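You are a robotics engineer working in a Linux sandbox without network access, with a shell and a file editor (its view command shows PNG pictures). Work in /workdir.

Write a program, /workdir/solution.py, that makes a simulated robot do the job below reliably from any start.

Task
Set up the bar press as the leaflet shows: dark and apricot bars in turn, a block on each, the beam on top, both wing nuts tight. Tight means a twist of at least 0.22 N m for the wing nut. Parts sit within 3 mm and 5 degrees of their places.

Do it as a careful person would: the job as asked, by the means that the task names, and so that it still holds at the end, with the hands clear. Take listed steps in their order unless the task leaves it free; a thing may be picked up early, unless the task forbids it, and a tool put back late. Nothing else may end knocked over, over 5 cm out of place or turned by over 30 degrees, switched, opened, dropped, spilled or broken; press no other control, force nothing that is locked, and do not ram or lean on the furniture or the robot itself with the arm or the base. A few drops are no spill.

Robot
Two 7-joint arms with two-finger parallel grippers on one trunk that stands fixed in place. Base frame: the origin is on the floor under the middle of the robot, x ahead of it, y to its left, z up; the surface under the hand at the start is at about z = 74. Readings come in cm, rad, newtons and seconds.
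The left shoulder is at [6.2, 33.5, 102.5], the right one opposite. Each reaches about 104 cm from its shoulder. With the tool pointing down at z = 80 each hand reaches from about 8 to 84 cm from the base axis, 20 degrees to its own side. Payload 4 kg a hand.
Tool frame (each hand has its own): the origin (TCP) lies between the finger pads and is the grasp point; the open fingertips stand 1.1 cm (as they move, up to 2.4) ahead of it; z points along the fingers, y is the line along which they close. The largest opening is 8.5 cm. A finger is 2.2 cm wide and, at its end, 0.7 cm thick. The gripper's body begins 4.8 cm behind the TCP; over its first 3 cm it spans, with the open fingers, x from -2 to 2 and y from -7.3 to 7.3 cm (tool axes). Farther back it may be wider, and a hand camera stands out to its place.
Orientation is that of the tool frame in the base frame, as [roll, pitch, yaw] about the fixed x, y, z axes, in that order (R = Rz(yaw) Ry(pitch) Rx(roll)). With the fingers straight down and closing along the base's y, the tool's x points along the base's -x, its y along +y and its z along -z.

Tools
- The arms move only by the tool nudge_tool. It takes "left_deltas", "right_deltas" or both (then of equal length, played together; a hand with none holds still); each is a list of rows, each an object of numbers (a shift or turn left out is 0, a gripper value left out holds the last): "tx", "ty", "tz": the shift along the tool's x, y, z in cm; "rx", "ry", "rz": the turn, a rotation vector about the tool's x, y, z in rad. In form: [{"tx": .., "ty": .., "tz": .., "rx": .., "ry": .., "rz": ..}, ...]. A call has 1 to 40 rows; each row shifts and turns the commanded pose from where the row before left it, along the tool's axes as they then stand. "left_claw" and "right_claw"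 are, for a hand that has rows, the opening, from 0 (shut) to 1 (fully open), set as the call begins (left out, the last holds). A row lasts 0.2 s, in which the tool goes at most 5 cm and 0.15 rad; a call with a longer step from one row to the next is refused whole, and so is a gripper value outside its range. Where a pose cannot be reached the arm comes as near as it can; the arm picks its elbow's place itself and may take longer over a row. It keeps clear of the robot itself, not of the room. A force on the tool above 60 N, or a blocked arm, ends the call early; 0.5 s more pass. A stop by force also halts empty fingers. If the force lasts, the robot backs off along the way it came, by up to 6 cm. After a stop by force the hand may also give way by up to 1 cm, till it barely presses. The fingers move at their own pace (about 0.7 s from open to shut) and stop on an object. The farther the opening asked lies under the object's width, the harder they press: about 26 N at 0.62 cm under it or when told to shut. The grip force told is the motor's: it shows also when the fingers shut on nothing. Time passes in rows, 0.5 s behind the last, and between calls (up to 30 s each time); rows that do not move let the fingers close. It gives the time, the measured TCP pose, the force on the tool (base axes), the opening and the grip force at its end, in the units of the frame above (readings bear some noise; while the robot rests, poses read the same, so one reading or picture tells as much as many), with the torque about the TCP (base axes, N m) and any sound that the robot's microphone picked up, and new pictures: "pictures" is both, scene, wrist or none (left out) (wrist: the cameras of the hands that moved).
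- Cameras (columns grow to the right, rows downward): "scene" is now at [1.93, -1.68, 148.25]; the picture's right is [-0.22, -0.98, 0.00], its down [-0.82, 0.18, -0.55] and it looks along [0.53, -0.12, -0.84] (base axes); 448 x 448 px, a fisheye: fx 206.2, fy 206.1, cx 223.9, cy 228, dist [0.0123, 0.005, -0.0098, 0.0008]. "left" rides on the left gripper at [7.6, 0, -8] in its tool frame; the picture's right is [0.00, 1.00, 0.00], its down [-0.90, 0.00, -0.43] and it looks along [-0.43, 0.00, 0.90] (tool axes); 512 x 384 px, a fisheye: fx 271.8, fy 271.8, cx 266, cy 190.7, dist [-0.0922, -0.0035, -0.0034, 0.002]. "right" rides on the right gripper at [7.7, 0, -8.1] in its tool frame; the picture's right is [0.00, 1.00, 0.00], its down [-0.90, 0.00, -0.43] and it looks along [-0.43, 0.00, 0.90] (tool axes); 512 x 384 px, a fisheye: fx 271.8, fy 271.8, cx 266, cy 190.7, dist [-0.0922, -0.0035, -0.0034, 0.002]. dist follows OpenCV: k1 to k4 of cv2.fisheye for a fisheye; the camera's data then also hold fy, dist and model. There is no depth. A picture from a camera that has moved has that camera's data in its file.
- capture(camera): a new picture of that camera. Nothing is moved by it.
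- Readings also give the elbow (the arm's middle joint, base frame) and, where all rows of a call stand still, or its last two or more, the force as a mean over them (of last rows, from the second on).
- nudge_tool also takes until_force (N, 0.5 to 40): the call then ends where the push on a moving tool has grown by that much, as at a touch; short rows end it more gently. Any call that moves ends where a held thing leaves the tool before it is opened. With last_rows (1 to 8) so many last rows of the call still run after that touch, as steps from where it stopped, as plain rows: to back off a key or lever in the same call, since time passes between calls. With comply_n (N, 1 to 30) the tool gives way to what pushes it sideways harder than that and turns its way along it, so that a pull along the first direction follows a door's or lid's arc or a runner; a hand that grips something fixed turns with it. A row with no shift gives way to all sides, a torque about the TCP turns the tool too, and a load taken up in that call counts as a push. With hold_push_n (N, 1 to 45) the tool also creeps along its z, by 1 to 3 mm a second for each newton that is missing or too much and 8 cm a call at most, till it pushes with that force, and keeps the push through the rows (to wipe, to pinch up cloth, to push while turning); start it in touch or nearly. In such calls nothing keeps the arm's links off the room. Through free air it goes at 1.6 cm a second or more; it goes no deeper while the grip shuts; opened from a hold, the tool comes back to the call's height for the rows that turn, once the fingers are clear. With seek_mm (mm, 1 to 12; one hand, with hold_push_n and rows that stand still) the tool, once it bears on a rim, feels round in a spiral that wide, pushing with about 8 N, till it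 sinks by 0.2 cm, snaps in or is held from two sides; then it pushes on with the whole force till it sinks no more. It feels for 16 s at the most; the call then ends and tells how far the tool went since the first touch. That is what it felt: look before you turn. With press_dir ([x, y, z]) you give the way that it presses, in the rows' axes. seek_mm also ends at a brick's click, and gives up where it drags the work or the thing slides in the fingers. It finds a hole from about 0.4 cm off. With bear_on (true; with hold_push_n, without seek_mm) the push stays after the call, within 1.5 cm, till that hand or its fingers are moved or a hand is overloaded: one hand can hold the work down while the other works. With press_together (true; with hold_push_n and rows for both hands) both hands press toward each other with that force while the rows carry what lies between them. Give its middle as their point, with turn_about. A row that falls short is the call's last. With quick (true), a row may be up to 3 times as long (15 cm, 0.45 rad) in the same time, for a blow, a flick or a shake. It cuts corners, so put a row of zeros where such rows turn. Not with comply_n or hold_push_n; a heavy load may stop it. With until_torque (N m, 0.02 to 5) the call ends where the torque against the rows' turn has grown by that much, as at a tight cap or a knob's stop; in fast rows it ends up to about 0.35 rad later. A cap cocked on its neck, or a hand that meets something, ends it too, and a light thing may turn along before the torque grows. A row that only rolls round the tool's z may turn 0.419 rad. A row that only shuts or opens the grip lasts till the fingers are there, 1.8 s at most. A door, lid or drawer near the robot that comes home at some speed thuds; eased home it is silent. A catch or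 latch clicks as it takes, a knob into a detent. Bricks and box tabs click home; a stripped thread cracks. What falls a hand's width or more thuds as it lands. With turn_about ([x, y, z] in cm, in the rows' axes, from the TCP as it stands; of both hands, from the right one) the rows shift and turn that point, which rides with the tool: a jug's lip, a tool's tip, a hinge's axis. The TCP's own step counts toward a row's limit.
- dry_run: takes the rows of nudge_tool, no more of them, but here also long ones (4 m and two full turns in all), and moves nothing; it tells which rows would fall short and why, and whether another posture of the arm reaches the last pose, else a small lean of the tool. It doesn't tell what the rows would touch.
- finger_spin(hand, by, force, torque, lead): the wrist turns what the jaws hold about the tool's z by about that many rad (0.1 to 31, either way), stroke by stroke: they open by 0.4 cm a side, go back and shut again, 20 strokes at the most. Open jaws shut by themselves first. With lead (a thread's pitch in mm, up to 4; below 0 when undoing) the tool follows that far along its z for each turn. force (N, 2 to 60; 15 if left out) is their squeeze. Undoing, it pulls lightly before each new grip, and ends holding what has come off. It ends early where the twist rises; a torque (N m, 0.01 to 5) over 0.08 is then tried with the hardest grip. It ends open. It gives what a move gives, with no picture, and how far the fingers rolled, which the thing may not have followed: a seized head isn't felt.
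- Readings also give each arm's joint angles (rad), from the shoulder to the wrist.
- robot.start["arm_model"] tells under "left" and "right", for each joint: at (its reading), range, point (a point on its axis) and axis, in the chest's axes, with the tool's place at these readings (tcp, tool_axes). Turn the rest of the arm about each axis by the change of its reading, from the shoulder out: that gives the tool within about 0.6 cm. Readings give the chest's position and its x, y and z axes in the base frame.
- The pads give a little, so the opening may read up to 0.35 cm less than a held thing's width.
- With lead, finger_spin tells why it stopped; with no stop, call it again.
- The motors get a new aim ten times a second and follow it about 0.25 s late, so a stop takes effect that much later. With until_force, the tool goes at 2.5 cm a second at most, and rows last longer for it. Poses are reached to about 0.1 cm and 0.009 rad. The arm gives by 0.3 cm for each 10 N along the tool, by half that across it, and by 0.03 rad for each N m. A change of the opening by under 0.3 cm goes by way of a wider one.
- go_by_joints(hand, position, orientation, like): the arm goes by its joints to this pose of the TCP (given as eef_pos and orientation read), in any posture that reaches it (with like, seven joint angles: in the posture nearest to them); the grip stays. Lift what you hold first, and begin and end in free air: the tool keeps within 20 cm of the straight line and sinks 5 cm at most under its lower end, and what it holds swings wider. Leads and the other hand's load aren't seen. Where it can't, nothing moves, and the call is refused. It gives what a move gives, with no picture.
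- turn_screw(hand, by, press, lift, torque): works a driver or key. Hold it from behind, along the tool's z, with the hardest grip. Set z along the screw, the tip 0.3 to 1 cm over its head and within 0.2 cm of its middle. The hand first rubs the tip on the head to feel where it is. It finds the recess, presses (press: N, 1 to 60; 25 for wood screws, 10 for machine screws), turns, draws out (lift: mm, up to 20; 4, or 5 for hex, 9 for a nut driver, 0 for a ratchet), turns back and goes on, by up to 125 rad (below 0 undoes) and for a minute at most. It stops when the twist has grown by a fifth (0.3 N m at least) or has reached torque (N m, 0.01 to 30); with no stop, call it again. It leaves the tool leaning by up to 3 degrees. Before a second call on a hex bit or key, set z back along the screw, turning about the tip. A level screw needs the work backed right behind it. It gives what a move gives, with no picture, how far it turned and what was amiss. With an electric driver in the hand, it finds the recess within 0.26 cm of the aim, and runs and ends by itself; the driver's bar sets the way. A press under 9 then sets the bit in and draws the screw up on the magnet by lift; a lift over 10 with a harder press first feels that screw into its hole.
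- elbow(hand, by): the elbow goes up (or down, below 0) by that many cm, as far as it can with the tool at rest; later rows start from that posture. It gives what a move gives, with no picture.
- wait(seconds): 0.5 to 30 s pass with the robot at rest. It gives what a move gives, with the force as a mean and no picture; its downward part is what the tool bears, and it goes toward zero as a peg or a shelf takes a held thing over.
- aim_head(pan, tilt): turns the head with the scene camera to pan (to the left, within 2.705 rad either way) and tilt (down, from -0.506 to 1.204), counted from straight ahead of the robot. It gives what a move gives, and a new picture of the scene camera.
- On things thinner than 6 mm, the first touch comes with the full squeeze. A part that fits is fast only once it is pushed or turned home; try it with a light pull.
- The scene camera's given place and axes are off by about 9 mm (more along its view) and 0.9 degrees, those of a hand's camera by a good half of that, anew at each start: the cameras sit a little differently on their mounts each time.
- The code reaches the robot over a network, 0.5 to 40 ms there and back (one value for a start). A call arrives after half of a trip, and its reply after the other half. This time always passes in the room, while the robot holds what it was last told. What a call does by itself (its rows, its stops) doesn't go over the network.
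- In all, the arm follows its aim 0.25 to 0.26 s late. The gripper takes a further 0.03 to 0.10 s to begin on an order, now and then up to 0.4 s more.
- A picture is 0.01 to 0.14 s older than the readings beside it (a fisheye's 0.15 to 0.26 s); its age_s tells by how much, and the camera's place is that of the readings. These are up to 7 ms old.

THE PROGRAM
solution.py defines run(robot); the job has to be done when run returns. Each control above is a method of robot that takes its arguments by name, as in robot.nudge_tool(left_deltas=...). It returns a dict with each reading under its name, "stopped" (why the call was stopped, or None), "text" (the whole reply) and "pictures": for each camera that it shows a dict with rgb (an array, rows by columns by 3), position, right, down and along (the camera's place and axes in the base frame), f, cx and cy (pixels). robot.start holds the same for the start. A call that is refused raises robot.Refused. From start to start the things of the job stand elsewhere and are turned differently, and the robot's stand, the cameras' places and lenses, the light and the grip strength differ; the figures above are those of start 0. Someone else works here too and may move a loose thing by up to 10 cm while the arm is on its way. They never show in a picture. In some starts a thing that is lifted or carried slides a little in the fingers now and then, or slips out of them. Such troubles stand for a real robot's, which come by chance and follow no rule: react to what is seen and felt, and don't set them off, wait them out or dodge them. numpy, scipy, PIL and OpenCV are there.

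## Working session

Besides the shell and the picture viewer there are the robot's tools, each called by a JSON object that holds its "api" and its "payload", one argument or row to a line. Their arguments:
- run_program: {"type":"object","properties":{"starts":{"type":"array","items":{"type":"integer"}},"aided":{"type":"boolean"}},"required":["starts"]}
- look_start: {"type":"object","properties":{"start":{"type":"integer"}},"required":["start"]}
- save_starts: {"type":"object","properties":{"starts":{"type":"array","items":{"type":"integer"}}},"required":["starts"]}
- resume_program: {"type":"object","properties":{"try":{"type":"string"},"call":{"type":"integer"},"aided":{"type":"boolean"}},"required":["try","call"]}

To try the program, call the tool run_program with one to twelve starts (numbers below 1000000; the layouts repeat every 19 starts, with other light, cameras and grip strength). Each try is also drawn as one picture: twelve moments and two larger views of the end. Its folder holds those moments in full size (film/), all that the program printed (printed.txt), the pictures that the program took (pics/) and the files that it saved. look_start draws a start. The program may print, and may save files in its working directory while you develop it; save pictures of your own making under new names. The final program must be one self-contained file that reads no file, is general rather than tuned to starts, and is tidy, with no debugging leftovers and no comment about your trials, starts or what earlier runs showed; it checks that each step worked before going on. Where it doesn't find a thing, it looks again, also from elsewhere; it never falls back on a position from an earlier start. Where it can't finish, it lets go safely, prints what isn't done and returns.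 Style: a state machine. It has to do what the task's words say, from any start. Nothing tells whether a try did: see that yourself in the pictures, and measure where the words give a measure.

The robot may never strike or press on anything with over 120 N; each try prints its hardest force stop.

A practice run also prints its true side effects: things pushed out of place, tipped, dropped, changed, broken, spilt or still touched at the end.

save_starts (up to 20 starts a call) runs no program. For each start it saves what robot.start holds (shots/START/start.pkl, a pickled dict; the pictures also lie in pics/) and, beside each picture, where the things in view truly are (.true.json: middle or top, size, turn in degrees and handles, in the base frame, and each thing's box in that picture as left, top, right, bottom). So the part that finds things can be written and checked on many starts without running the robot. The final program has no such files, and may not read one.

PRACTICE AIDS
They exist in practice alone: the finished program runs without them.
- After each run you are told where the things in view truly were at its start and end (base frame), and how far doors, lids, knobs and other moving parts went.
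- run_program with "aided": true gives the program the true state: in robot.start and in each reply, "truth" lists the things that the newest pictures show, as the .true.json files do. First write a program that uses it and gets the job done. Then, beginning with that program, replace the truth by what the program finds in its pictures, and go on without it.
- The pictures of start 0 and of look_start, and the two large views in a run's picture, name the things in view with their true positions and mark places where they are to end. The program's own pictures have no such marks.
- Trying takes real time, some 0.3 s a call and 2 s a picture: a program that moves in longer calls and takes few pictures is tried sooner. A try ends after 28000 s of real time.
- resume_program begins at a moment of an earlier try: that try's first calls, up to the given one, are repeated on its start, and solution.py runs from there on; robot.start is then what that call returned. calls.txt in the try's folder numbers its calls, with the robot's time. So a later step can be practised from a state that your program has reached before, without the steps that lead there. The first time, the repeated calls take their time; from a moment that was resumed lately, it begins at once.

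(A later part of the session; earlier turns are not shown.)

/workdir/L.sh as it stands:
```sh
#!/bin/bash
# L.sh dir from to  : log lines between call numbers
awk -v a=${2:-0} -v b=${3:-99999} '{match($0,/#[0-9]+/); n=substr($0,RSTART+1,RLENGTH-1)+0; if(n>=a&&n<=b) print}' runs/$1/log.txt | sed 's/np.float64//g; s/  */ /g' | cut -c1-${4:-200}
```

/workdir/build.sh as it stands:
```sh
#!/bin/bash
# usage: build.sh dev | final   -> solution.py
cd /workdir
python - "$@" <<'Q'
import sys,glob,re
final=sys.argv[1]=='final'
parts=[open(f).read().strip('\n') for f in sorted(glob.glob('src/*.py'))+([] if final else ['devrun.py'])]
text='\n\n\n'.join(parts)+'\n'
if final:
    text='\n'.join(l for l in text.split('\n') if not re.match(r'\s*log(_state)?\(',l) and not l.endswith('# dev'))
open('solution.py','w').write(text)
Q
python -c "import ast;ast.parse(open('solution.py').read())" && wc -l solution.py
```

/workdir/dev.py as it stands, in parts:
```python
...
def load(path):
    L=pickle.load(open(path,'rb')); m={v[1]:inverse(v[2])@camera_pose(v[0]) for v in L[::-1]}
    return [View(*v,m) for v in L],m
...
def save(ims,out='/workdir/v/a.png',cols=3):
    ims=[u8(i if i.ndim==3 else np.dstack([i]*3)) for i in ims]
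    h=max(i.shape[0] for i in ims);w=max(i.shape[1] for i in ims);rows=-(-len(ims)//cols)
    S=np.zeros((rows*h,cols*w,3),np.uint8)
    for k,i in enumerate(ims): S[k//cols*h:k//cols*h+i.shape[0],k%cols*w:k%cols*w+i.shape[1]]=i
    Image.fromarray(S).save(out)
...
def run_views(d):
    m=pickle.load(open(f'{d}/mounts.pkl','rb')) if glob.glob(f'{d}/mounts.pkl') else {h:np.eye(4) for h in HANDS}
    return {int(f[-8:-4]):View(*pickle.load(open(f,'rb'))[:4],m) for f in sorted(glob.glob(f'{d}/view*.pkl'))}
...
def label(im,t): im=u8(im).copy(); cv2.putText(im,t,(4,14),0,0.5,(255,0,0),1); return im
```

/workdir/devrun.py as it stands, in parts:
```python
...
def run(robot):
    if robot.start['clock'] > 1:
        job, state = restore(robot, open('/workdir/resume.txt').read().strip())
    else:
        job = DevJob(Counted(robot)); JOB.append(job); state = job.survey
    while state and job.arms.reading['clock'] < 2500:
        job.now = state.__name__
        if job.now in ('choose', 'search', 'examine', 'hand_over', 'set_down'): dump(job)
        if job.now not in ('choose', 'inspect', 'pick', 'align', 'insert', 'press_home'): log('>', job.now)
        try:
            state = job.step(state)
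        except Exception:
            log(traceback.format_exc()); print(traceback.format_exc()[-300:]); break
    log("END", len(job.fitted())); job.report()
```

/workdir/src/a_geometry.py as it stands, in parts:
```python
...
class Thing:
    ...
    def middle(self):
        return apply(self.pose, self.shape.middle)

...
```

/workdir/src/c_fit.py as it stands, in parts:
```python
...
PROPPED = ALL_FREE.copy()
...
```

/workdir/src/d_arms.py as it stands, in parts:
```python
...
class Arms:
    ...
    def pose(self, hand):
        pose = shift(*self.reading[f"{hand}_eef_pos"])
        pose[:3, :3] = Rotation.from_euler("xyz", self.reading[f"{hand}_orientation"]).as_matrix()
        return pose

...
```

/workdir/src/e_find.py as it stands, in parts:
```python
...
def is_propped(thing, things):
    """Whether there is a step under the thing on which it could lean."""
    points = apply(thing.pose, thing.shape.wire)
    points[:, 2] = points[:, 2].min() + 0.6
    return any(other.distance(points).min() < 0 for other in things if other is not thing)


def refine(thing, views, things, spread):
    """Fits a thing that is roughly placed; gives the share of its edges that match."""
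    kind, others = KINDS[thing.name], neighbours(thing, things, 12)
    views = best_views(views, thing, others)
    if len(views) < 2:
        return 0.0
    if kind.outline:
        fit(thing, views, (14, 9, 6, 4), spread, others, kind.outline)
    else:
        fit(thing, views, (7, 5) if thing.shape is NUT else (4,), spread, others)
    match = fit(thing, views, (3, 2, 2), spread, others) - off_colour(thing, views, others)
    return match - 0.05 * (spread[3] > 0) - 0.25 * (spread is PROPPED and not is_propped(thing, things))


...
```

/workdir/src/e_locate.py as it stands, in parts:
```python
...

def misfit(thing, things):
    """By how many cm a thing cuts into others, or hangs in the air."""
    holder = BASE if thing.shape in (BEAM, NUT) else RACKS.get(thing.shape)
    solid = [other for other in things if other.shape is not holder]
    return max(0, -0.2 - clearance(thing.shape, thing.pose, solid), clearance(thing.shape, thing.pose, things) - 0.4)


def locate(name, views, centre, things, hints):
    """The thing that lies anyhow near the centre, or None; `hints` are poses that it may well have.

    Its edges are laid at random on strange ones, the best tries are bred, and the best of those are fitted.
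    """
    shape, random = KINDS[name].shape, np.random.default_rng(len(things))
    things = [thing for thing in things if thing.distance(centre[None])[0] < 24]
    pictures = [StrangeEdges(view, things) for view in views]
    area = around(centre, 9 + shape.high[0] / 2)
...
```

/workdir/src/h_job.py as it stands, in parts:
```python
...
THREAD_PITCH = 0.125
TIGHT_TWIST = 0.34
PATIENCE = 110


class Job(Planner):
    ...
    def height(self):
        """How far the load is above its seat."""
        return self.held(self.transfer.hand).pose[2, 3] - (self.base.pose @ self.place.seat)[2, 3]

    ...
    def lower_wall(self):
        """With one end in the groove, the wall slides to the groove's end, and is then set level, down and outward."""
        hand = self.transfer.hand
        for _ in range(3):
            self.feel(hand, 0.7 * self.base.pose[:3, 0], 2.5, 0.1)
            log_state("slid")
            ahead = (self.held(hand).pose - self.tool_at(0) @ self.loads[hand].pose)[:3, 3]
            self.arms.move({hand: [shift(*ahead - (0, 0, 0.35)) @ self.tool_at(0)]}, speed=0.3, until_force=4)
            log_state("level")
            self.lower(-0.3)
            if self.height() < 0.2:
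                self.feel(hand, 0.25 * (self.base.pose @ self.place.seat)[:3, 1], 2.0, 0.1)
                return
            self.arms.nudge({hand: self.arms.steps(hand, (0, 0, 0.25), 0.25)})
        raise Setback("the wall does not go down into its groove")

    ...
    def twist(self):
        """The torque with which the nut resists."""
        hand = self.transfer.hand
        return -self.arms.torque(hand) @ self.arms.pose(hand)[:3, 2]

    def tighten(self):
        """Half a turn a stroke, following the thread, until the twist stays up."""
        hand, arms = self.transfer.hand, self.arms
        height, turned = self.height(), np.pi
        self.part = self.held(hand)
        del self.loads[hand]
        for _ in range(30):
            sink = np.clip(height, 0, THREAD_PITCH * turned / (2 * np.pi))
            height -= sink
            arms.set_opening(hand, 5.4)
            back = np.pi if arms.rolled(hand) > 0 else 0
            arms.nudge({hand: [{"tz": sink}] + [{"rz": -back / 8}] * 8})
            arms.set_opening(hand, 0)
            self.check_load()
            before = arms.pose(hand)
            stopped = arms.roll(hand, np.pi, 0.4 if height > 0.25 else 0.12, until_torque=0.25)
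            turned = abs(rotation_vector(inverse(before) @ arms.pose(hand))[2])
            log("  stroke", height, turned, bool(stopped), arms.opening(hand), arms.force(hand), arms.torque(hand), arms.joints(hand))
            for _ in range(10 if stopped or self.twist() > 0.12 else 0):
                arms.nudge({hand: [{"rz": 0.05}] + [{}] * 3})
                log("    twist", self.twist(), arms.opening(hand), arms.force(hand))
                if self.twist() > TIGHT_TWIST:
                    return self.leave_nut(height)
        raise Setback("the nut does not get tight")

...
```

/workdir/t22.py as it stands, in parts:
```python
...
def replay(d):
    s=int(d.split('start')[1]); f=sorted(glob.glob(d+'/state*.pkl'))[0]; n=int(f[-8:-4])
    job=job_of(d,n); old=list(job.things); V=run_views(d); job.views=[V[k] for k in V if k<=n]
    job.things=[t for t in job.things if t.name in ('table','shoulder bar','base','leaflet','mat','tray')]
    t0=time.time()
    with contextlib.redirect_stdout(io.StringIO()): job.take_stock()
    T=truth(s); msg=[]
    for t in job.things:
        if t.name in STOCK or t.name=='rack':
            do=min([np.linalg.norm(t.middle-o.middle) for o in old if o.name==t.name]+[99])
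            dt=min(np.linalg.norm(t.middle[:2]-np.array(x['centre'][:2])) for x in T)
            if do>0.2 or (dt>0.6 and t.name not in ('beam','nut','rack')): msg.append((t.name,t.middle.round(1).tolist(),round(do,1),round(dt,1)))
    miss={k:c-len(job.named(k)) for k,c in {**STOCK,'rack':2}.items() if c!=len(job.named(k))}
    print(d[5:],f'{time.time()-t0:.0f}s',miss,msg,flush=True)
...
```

```bash
cd /workdir; ./L.sh 034_start50 700 800 170 | grep -v "stroke [01]\.[3-9]" | head -60; grep "dark bar \[" runs/034_start50/log.txt; cat > /tmp/p.py <<'Q'
exec(open('/workdir/dev.py').read())
d='runs/034_start50'; V=run_views(d); ks=[k for k in V if 280<k<=316]; print(ks)
save([label(V[k].rgb,str(k)) for k in ks[:6]])
for k in ks[:6]:
    print(k,[(t['centre'],t.get('turn'),t.get('tilt')) for t in pickle.load(open(f'{d}/view{k:04d}.pkl','rb'))[4] if 'dark' in t['name']])
Q
python /tmp/p.py
```

```text
[1212s #703] stroke 0.139 3.134 False 1.67 [-3.6 0. 0.4] [ 0.05 -0.01 0. ] [ 1.34 0.7 1.06 1.8 -0.69 1.06 2.56]
[1224s #707] stroke 0.076 3.137 False 1.69 [ 0.6 -0.8 -2.4] [-0.09 -0.02 0.06] [ 1.37 0.73 1.11 1.8 -0.73 1.09 2.6 ]
[1237s #711] stroke 0.014 3.141 False 1.67 [ 2.5 -0.1 0.3] [0.05 0.01 0.03] [ 1.38 0.75 1.15 1.8 -0.76 1.1 2.62]
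[1249s #715] stroke 0.0 2.915 True 1.7 [0.6 1. 0.9] [-0.02 0.05 0.07] [ 1.41 0.79 1.22 1.8 -0.81 1.16 2.44]
[1250s #716] twist 0.19 1.72 [-0.2 -0.2 0.1]
[1252s #717] twist 0.2 1.72 [-0.7 -0.8 -0.2]
[1253s #718] twist 0.21 1.72 [-0.1 -0.2 -0.7]
[1254s #719] twist 0.29 1.72 [1.4 0.4 0.3]
[1256s #720] twist 0.32 1.72 [ 0.7 -0.5 0.1]
[1257s #721] twist 0.29 1.75 [3. 0.7 0.1]
[1258s #722] twist 0.32 1.75 [2.5 2.2 1.2]
[1260s #723] twist 0.291 1.75 [ 5.6 1.6 -0.6]
[1261s #724] twist 0.32 1.75 [0.9 2.7 0.7]
[1262s #725] twist 0.45 1.75 [-2.2 3. 1.6]
[1265s #727] elbow [ 1.33 0.61 1.02 1.74 -0.56 1.11 2.73]
[1273s #729] elbow [ 0.49 0.45 1.31 2.04 -0.52 1.05 0.56]
[1275s #730] parked [ 0.26 0.3 0.91 2.04 -0.29 0.94 0.3 ]
[1286s #738] inspect nut right [0.5 0.53] moved by [-0.1 0.18 0. ]
[1286s #738] plan set down right 1.05 0.16 at [ 57.69 -44.41 74.87] tilt 90.0 grip [0.48 2.41 0.52] [-0.34 -0.94 0. ]
[1299s #742] hover 0.421 [-0.04 0. 0. ] False
[1304s #745] at grip [0.12 0.01 0. ] [-1.2 0. -0.7] 
[1304s #746] closed [0.09 0. 0. ] [ 0.6 -0.6 -0.4] 1.12 25.3
[1306s #747] > set_down
[1317s #750] set down [ 0.04 -0.14 -0.03] [29.97 -0.73 76.27] 0.0
[1330s #760] inspect nut right [0.57 0.6 ] moved by [ 0.2 -0.17 0. ]
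[1330s #760] plan drag right 0.0 0.084 at [30.17 -1.97 76.27] tilt 90.0 grip [1.03 3.11 0. ] [-0.31 -0.95 -0. ]
[1330s #760] > drag
[1339s #761] elbow [ 0.32 0.55 -0.87 1.86 0.51 0.97 1.72]
[1352s #765] dragged [ 0.01 1.2 -0.55] [ 0.3 -0.6 0.3] 
[1354s #766] > search
[1374s #784] locate nut 1 [(8, 1.38, 0.76, 2.05, 0.0, [30.3, -1.1, 76.5]), (5, 1.38, 0.76, 2.05, 0.0, [30.3, -1.1, 76.5]), (1, 1.38, 0.76, 2.05, 0.0, [30.3, -1.1, 76.5])]
[1374s #784] plan fit left 1.75 0.137 at [30.3 -1.06 76.53] tilt 0.539 grip [ 0. -0. 2.71] [-0. 0. -1.]
[1404s #785] elbow [ 0.24 0.29 0.86 2.02 -0.26 0.94 0.26]
[1405s #786] parked [ 0. 0.24 0.54 2.02 -0.15 0.92 0.12]
[1416s #790] hover 0.641 [0.09 0.11 0. ] True
[1425s #797] at grip [-0.12 0.1 -0.03] [ 1.3 0.7 -0.6] 
[1426s #798] closed [-0.13 0.1 -0.04] [ 0. -0.1 0.2] 1.8 26.0
[1434s #800] elbow [ 0.69 0.88 0.63 1.03 -0.48 1.36 -0.15]
[76s #40] dark bar [[59.3, -10.6, 76.4], [49.7, -42.9, 75.0]]
[284, 288, 293, 301, 304, 307, 310, 313, 316]
284 [([49.7, -42.9, 75.0], None, 0), ([59.3, -10.6, 76.4], None, 0)]
288 [([49.7, -42.9, 75.0], None, 0), ([59.3, -10.6, 76.4], None, 0)]
293 [([49.7, -42.9, 75.0], None, 0), ([59.3, -10.6, 76.4], None, 0)]
301 [([49.7, -42.9, 75.0], None, 0), ([59.3, -8.9, 76.4], None, 0)]
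304 [([49.7, -42.9, 75.0], None, 0), ([59.3, -8.9, 76.4], None, 0)]
307 [([49.7, -42.9, 75.0], None, 0), ([59.3, -8.9, 76.4], None, 0)]
```

View /workdir/v/a.png

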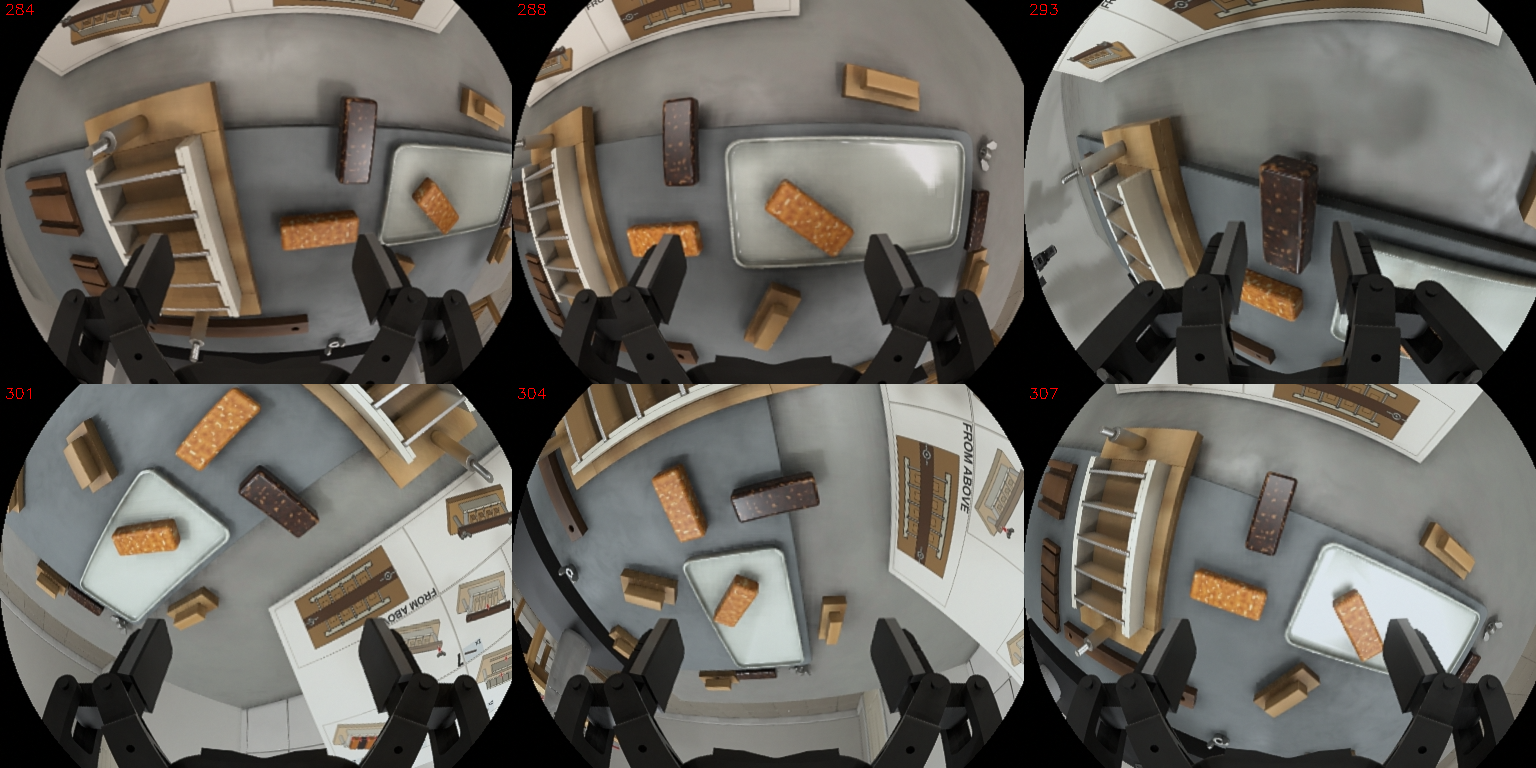

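```bash
cd /workdir; for d in runs/034_start*; do echo -n "${d#runs/034_} "; awk '/ stroke /{n++; h=$4; t=$5; s=$6} / twist /{ if(!on){printf "| n=%d h=%s %s %s:", n,h,t,s; on=1}; printf " %s", $4} !/ twist /{ if(on){on=0; if($3!="stroke") n=0} }' $d/log.txt; echo; done; cat /tmp/b.txt | cut -c1-200 | head; pgrep -af t21
```

```text
start20 | n=11 h=0.014 2.926 True: 0.251 0.176 0.313 0.226 0.363| n=11 h=0.057 2.913 True: 0.211 0.23 0.24 0.269 0.27 0.42
start23 | n=11 h=0.0 2.285 True: 0.16 0.19 0.18 0.2 0.32 0.31 0.3 0.23 0.17 0.09| n=12 h=0.0 0.49 True: 0.269 0.419| n=11 h=0.0 2.102 True: 0.123 0.187 0.237 0.149 0.225 0.322 0.264 0.341
start25 | n=11 h=0.028 2.907 True: 0.12 0.28 0.12 0.28 0.35| n=11 h=0.068 2.887 True: 0.16 0.309 0.211 0.34 0.38
start26 | n=11 h=0.003 2.774 True: 0.225 0.257 0.287 0.266 0.383| n=11 h=0.006 2.548 True: 0.25 0.21 0.371
start30 | n=11 h=0.043 2.987 True: 0.15 0.25 0.19 0.26 0.24 0.37| n=11 h=0.053 2.934 True: 0.12 0.09 0.27 0.32 0.34
start33 | n=11 h=0.063 2.901 True: 0.22 0.14 0.26 0.22 0.3 0.34 0.57| n=11 h=0.077 2.892 True: 0.139 0.271 0.301 0.281 0.249 0.378
start35 | n=11 h=0.049 2.822 True: 0.13 0.27 0.249 0.27 0.24 0.35| n=11 h=0.02 3.005 True: 0.11 0.25 0.33 0.2 0.39
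start36 | n=11 h=0.055 2.943 True: 0.15 0.26 0.21 0.22 0.29 0.49| n=11 h=0.023 2.883 True: 0.25 0.16 0.28 0.33 0.37
start37 | n=11 h=0.006 2.951 True: 0.2 0.28 0.21 0.27 0.29 0.4| n=11 h=0.044 2.953 True: 0.16 0.2 0.241 0.361
start48 | n=11 h=0.058 3.14 False: 0.07 0.11 0.13 0.17 0.2 0.299 0.22 0.37| n=11 h=0.0 2.894 True: 0.11 0.14 0.22 0.19 0.28 0.31 0.331 0.52
start50 | n=11 h=0.0 2.915 True: 0.19 0.2 0.21 0.29 0.32 0.29 0.32 0.291 0.32 0.45| n=11 h=0.0 2.508 True: 0.14 0.19 0.25 0.281 0.25 0.38
```

```bash
cd /workdir; python - <<'Q'
def sub(f,a,b):
    s=open(f).read(); assert s.count(a)==1,(f,a,s.count(a)); open(f,'w').write(s.replace(a,b))
F='src/e_locate.py'; s=open(F).read()
a=s.index('def misfit('); b=s.index('def locate(')
mis=s[a:b]; open(F,'w').write(s[:a]+s[b:])
F='src/e_find.py'
sub(F,'def refine(thing',mis+'def refine(thing')
sub(F,'''    return match - 0.05 * (spread[3] > 0) - 0.25 * (spread is PROPPED and not is_propped(thing, things))
''','''    if spread is PROPPED:
        match -= 0.05 + 0.25 * (not is_propped(thing, things)) + misfit(thing, things)
    return match
''')
F='src/h_job.py'
sub(F,"if self.height() < 0.2:","if self.height() < 0.25:")
sub(F,'''TIGHT_TWIST = 0.34
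''','''TIGHT_TWIST = 0.34
FIRM_TWIST = 0.27
''')
sub(F,'''        """Half a turn a stroke, following the thread, until the twist stays up."""''','''        """Half a turn a stroke, following the thread, until the twist is high, or stays firm as the base turns along."""''')
sub(F,"height, turned = self.height(), np.pi\n","height, turned, firm = self.height(), np.pi, 0\n")
sub(F,'''                if self.twist() > TIGHT_TWIST:
''','''                firm += self.twist() > FIRM_TWIST
                if self.twist() > TIGHT_TWIST or firm > 5:
''')
s=open('t22.py').read()
s=s.replace("if do>0.2 or","tl=np.degrees(np.arccos(abs(t.pose[2,2]).clip(0,1))); tt=min(T,key=lambda x:np.linalg.norm(t.middle[:2]-np.array(x['centre'][:2]))).get('tilt',0); tt=min(tt,180-tt)\n            if (dt<1 and abs(tl-tt)>4): msg.append(('TILT',t.name,round(tl),tt))\n            if do>0.2 or")
open('t22.py','w').write(s)
Q
grep -n "spread\[3\]\|ALL_FREE)" src/*.py | head; python t22.py runs/034_start{20,23,25,26,30,33} > /tmp/a.txt 2>&1 & python t22.py runs/034_start{35,36,37,48,50}; wait; cat /tmp/a.txt
```

```text
034_start35 48s {} []
034_start36 46s {} []
034_start37 43s {} []
034_start48 47s {} []
034_start50 47s {} []
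034_start20 45s {} []
034_start23 43s {} []
034_start25 41s {} []
034_start26 44s {} []
034_start30 50s {} []
034_start33 43s {} []
```

```bash
cd /workdir; cat > scen.json <<'Q'
{"44":"0f 1 2f 3m","38":"0m 1l 2l","39":"0l 1h 2h","40":"0h 1m 2m","41":"0 1 2l 3m 4h","42":"0 1 2m 3l 4f","43":"0m 1a 2 3h","45":"0l 1 2l 3l","46":"0 1m 2m 3m","47":"0h 1h 2f","49":"0f 1f 2m","51":"0 1l 2h 3a"}
Q
sed -i "s/\['clock'\] < 2500/['clock'] < 1500/" devrun.py; ./build.sh dev
```

```text
2224 solution.py
```

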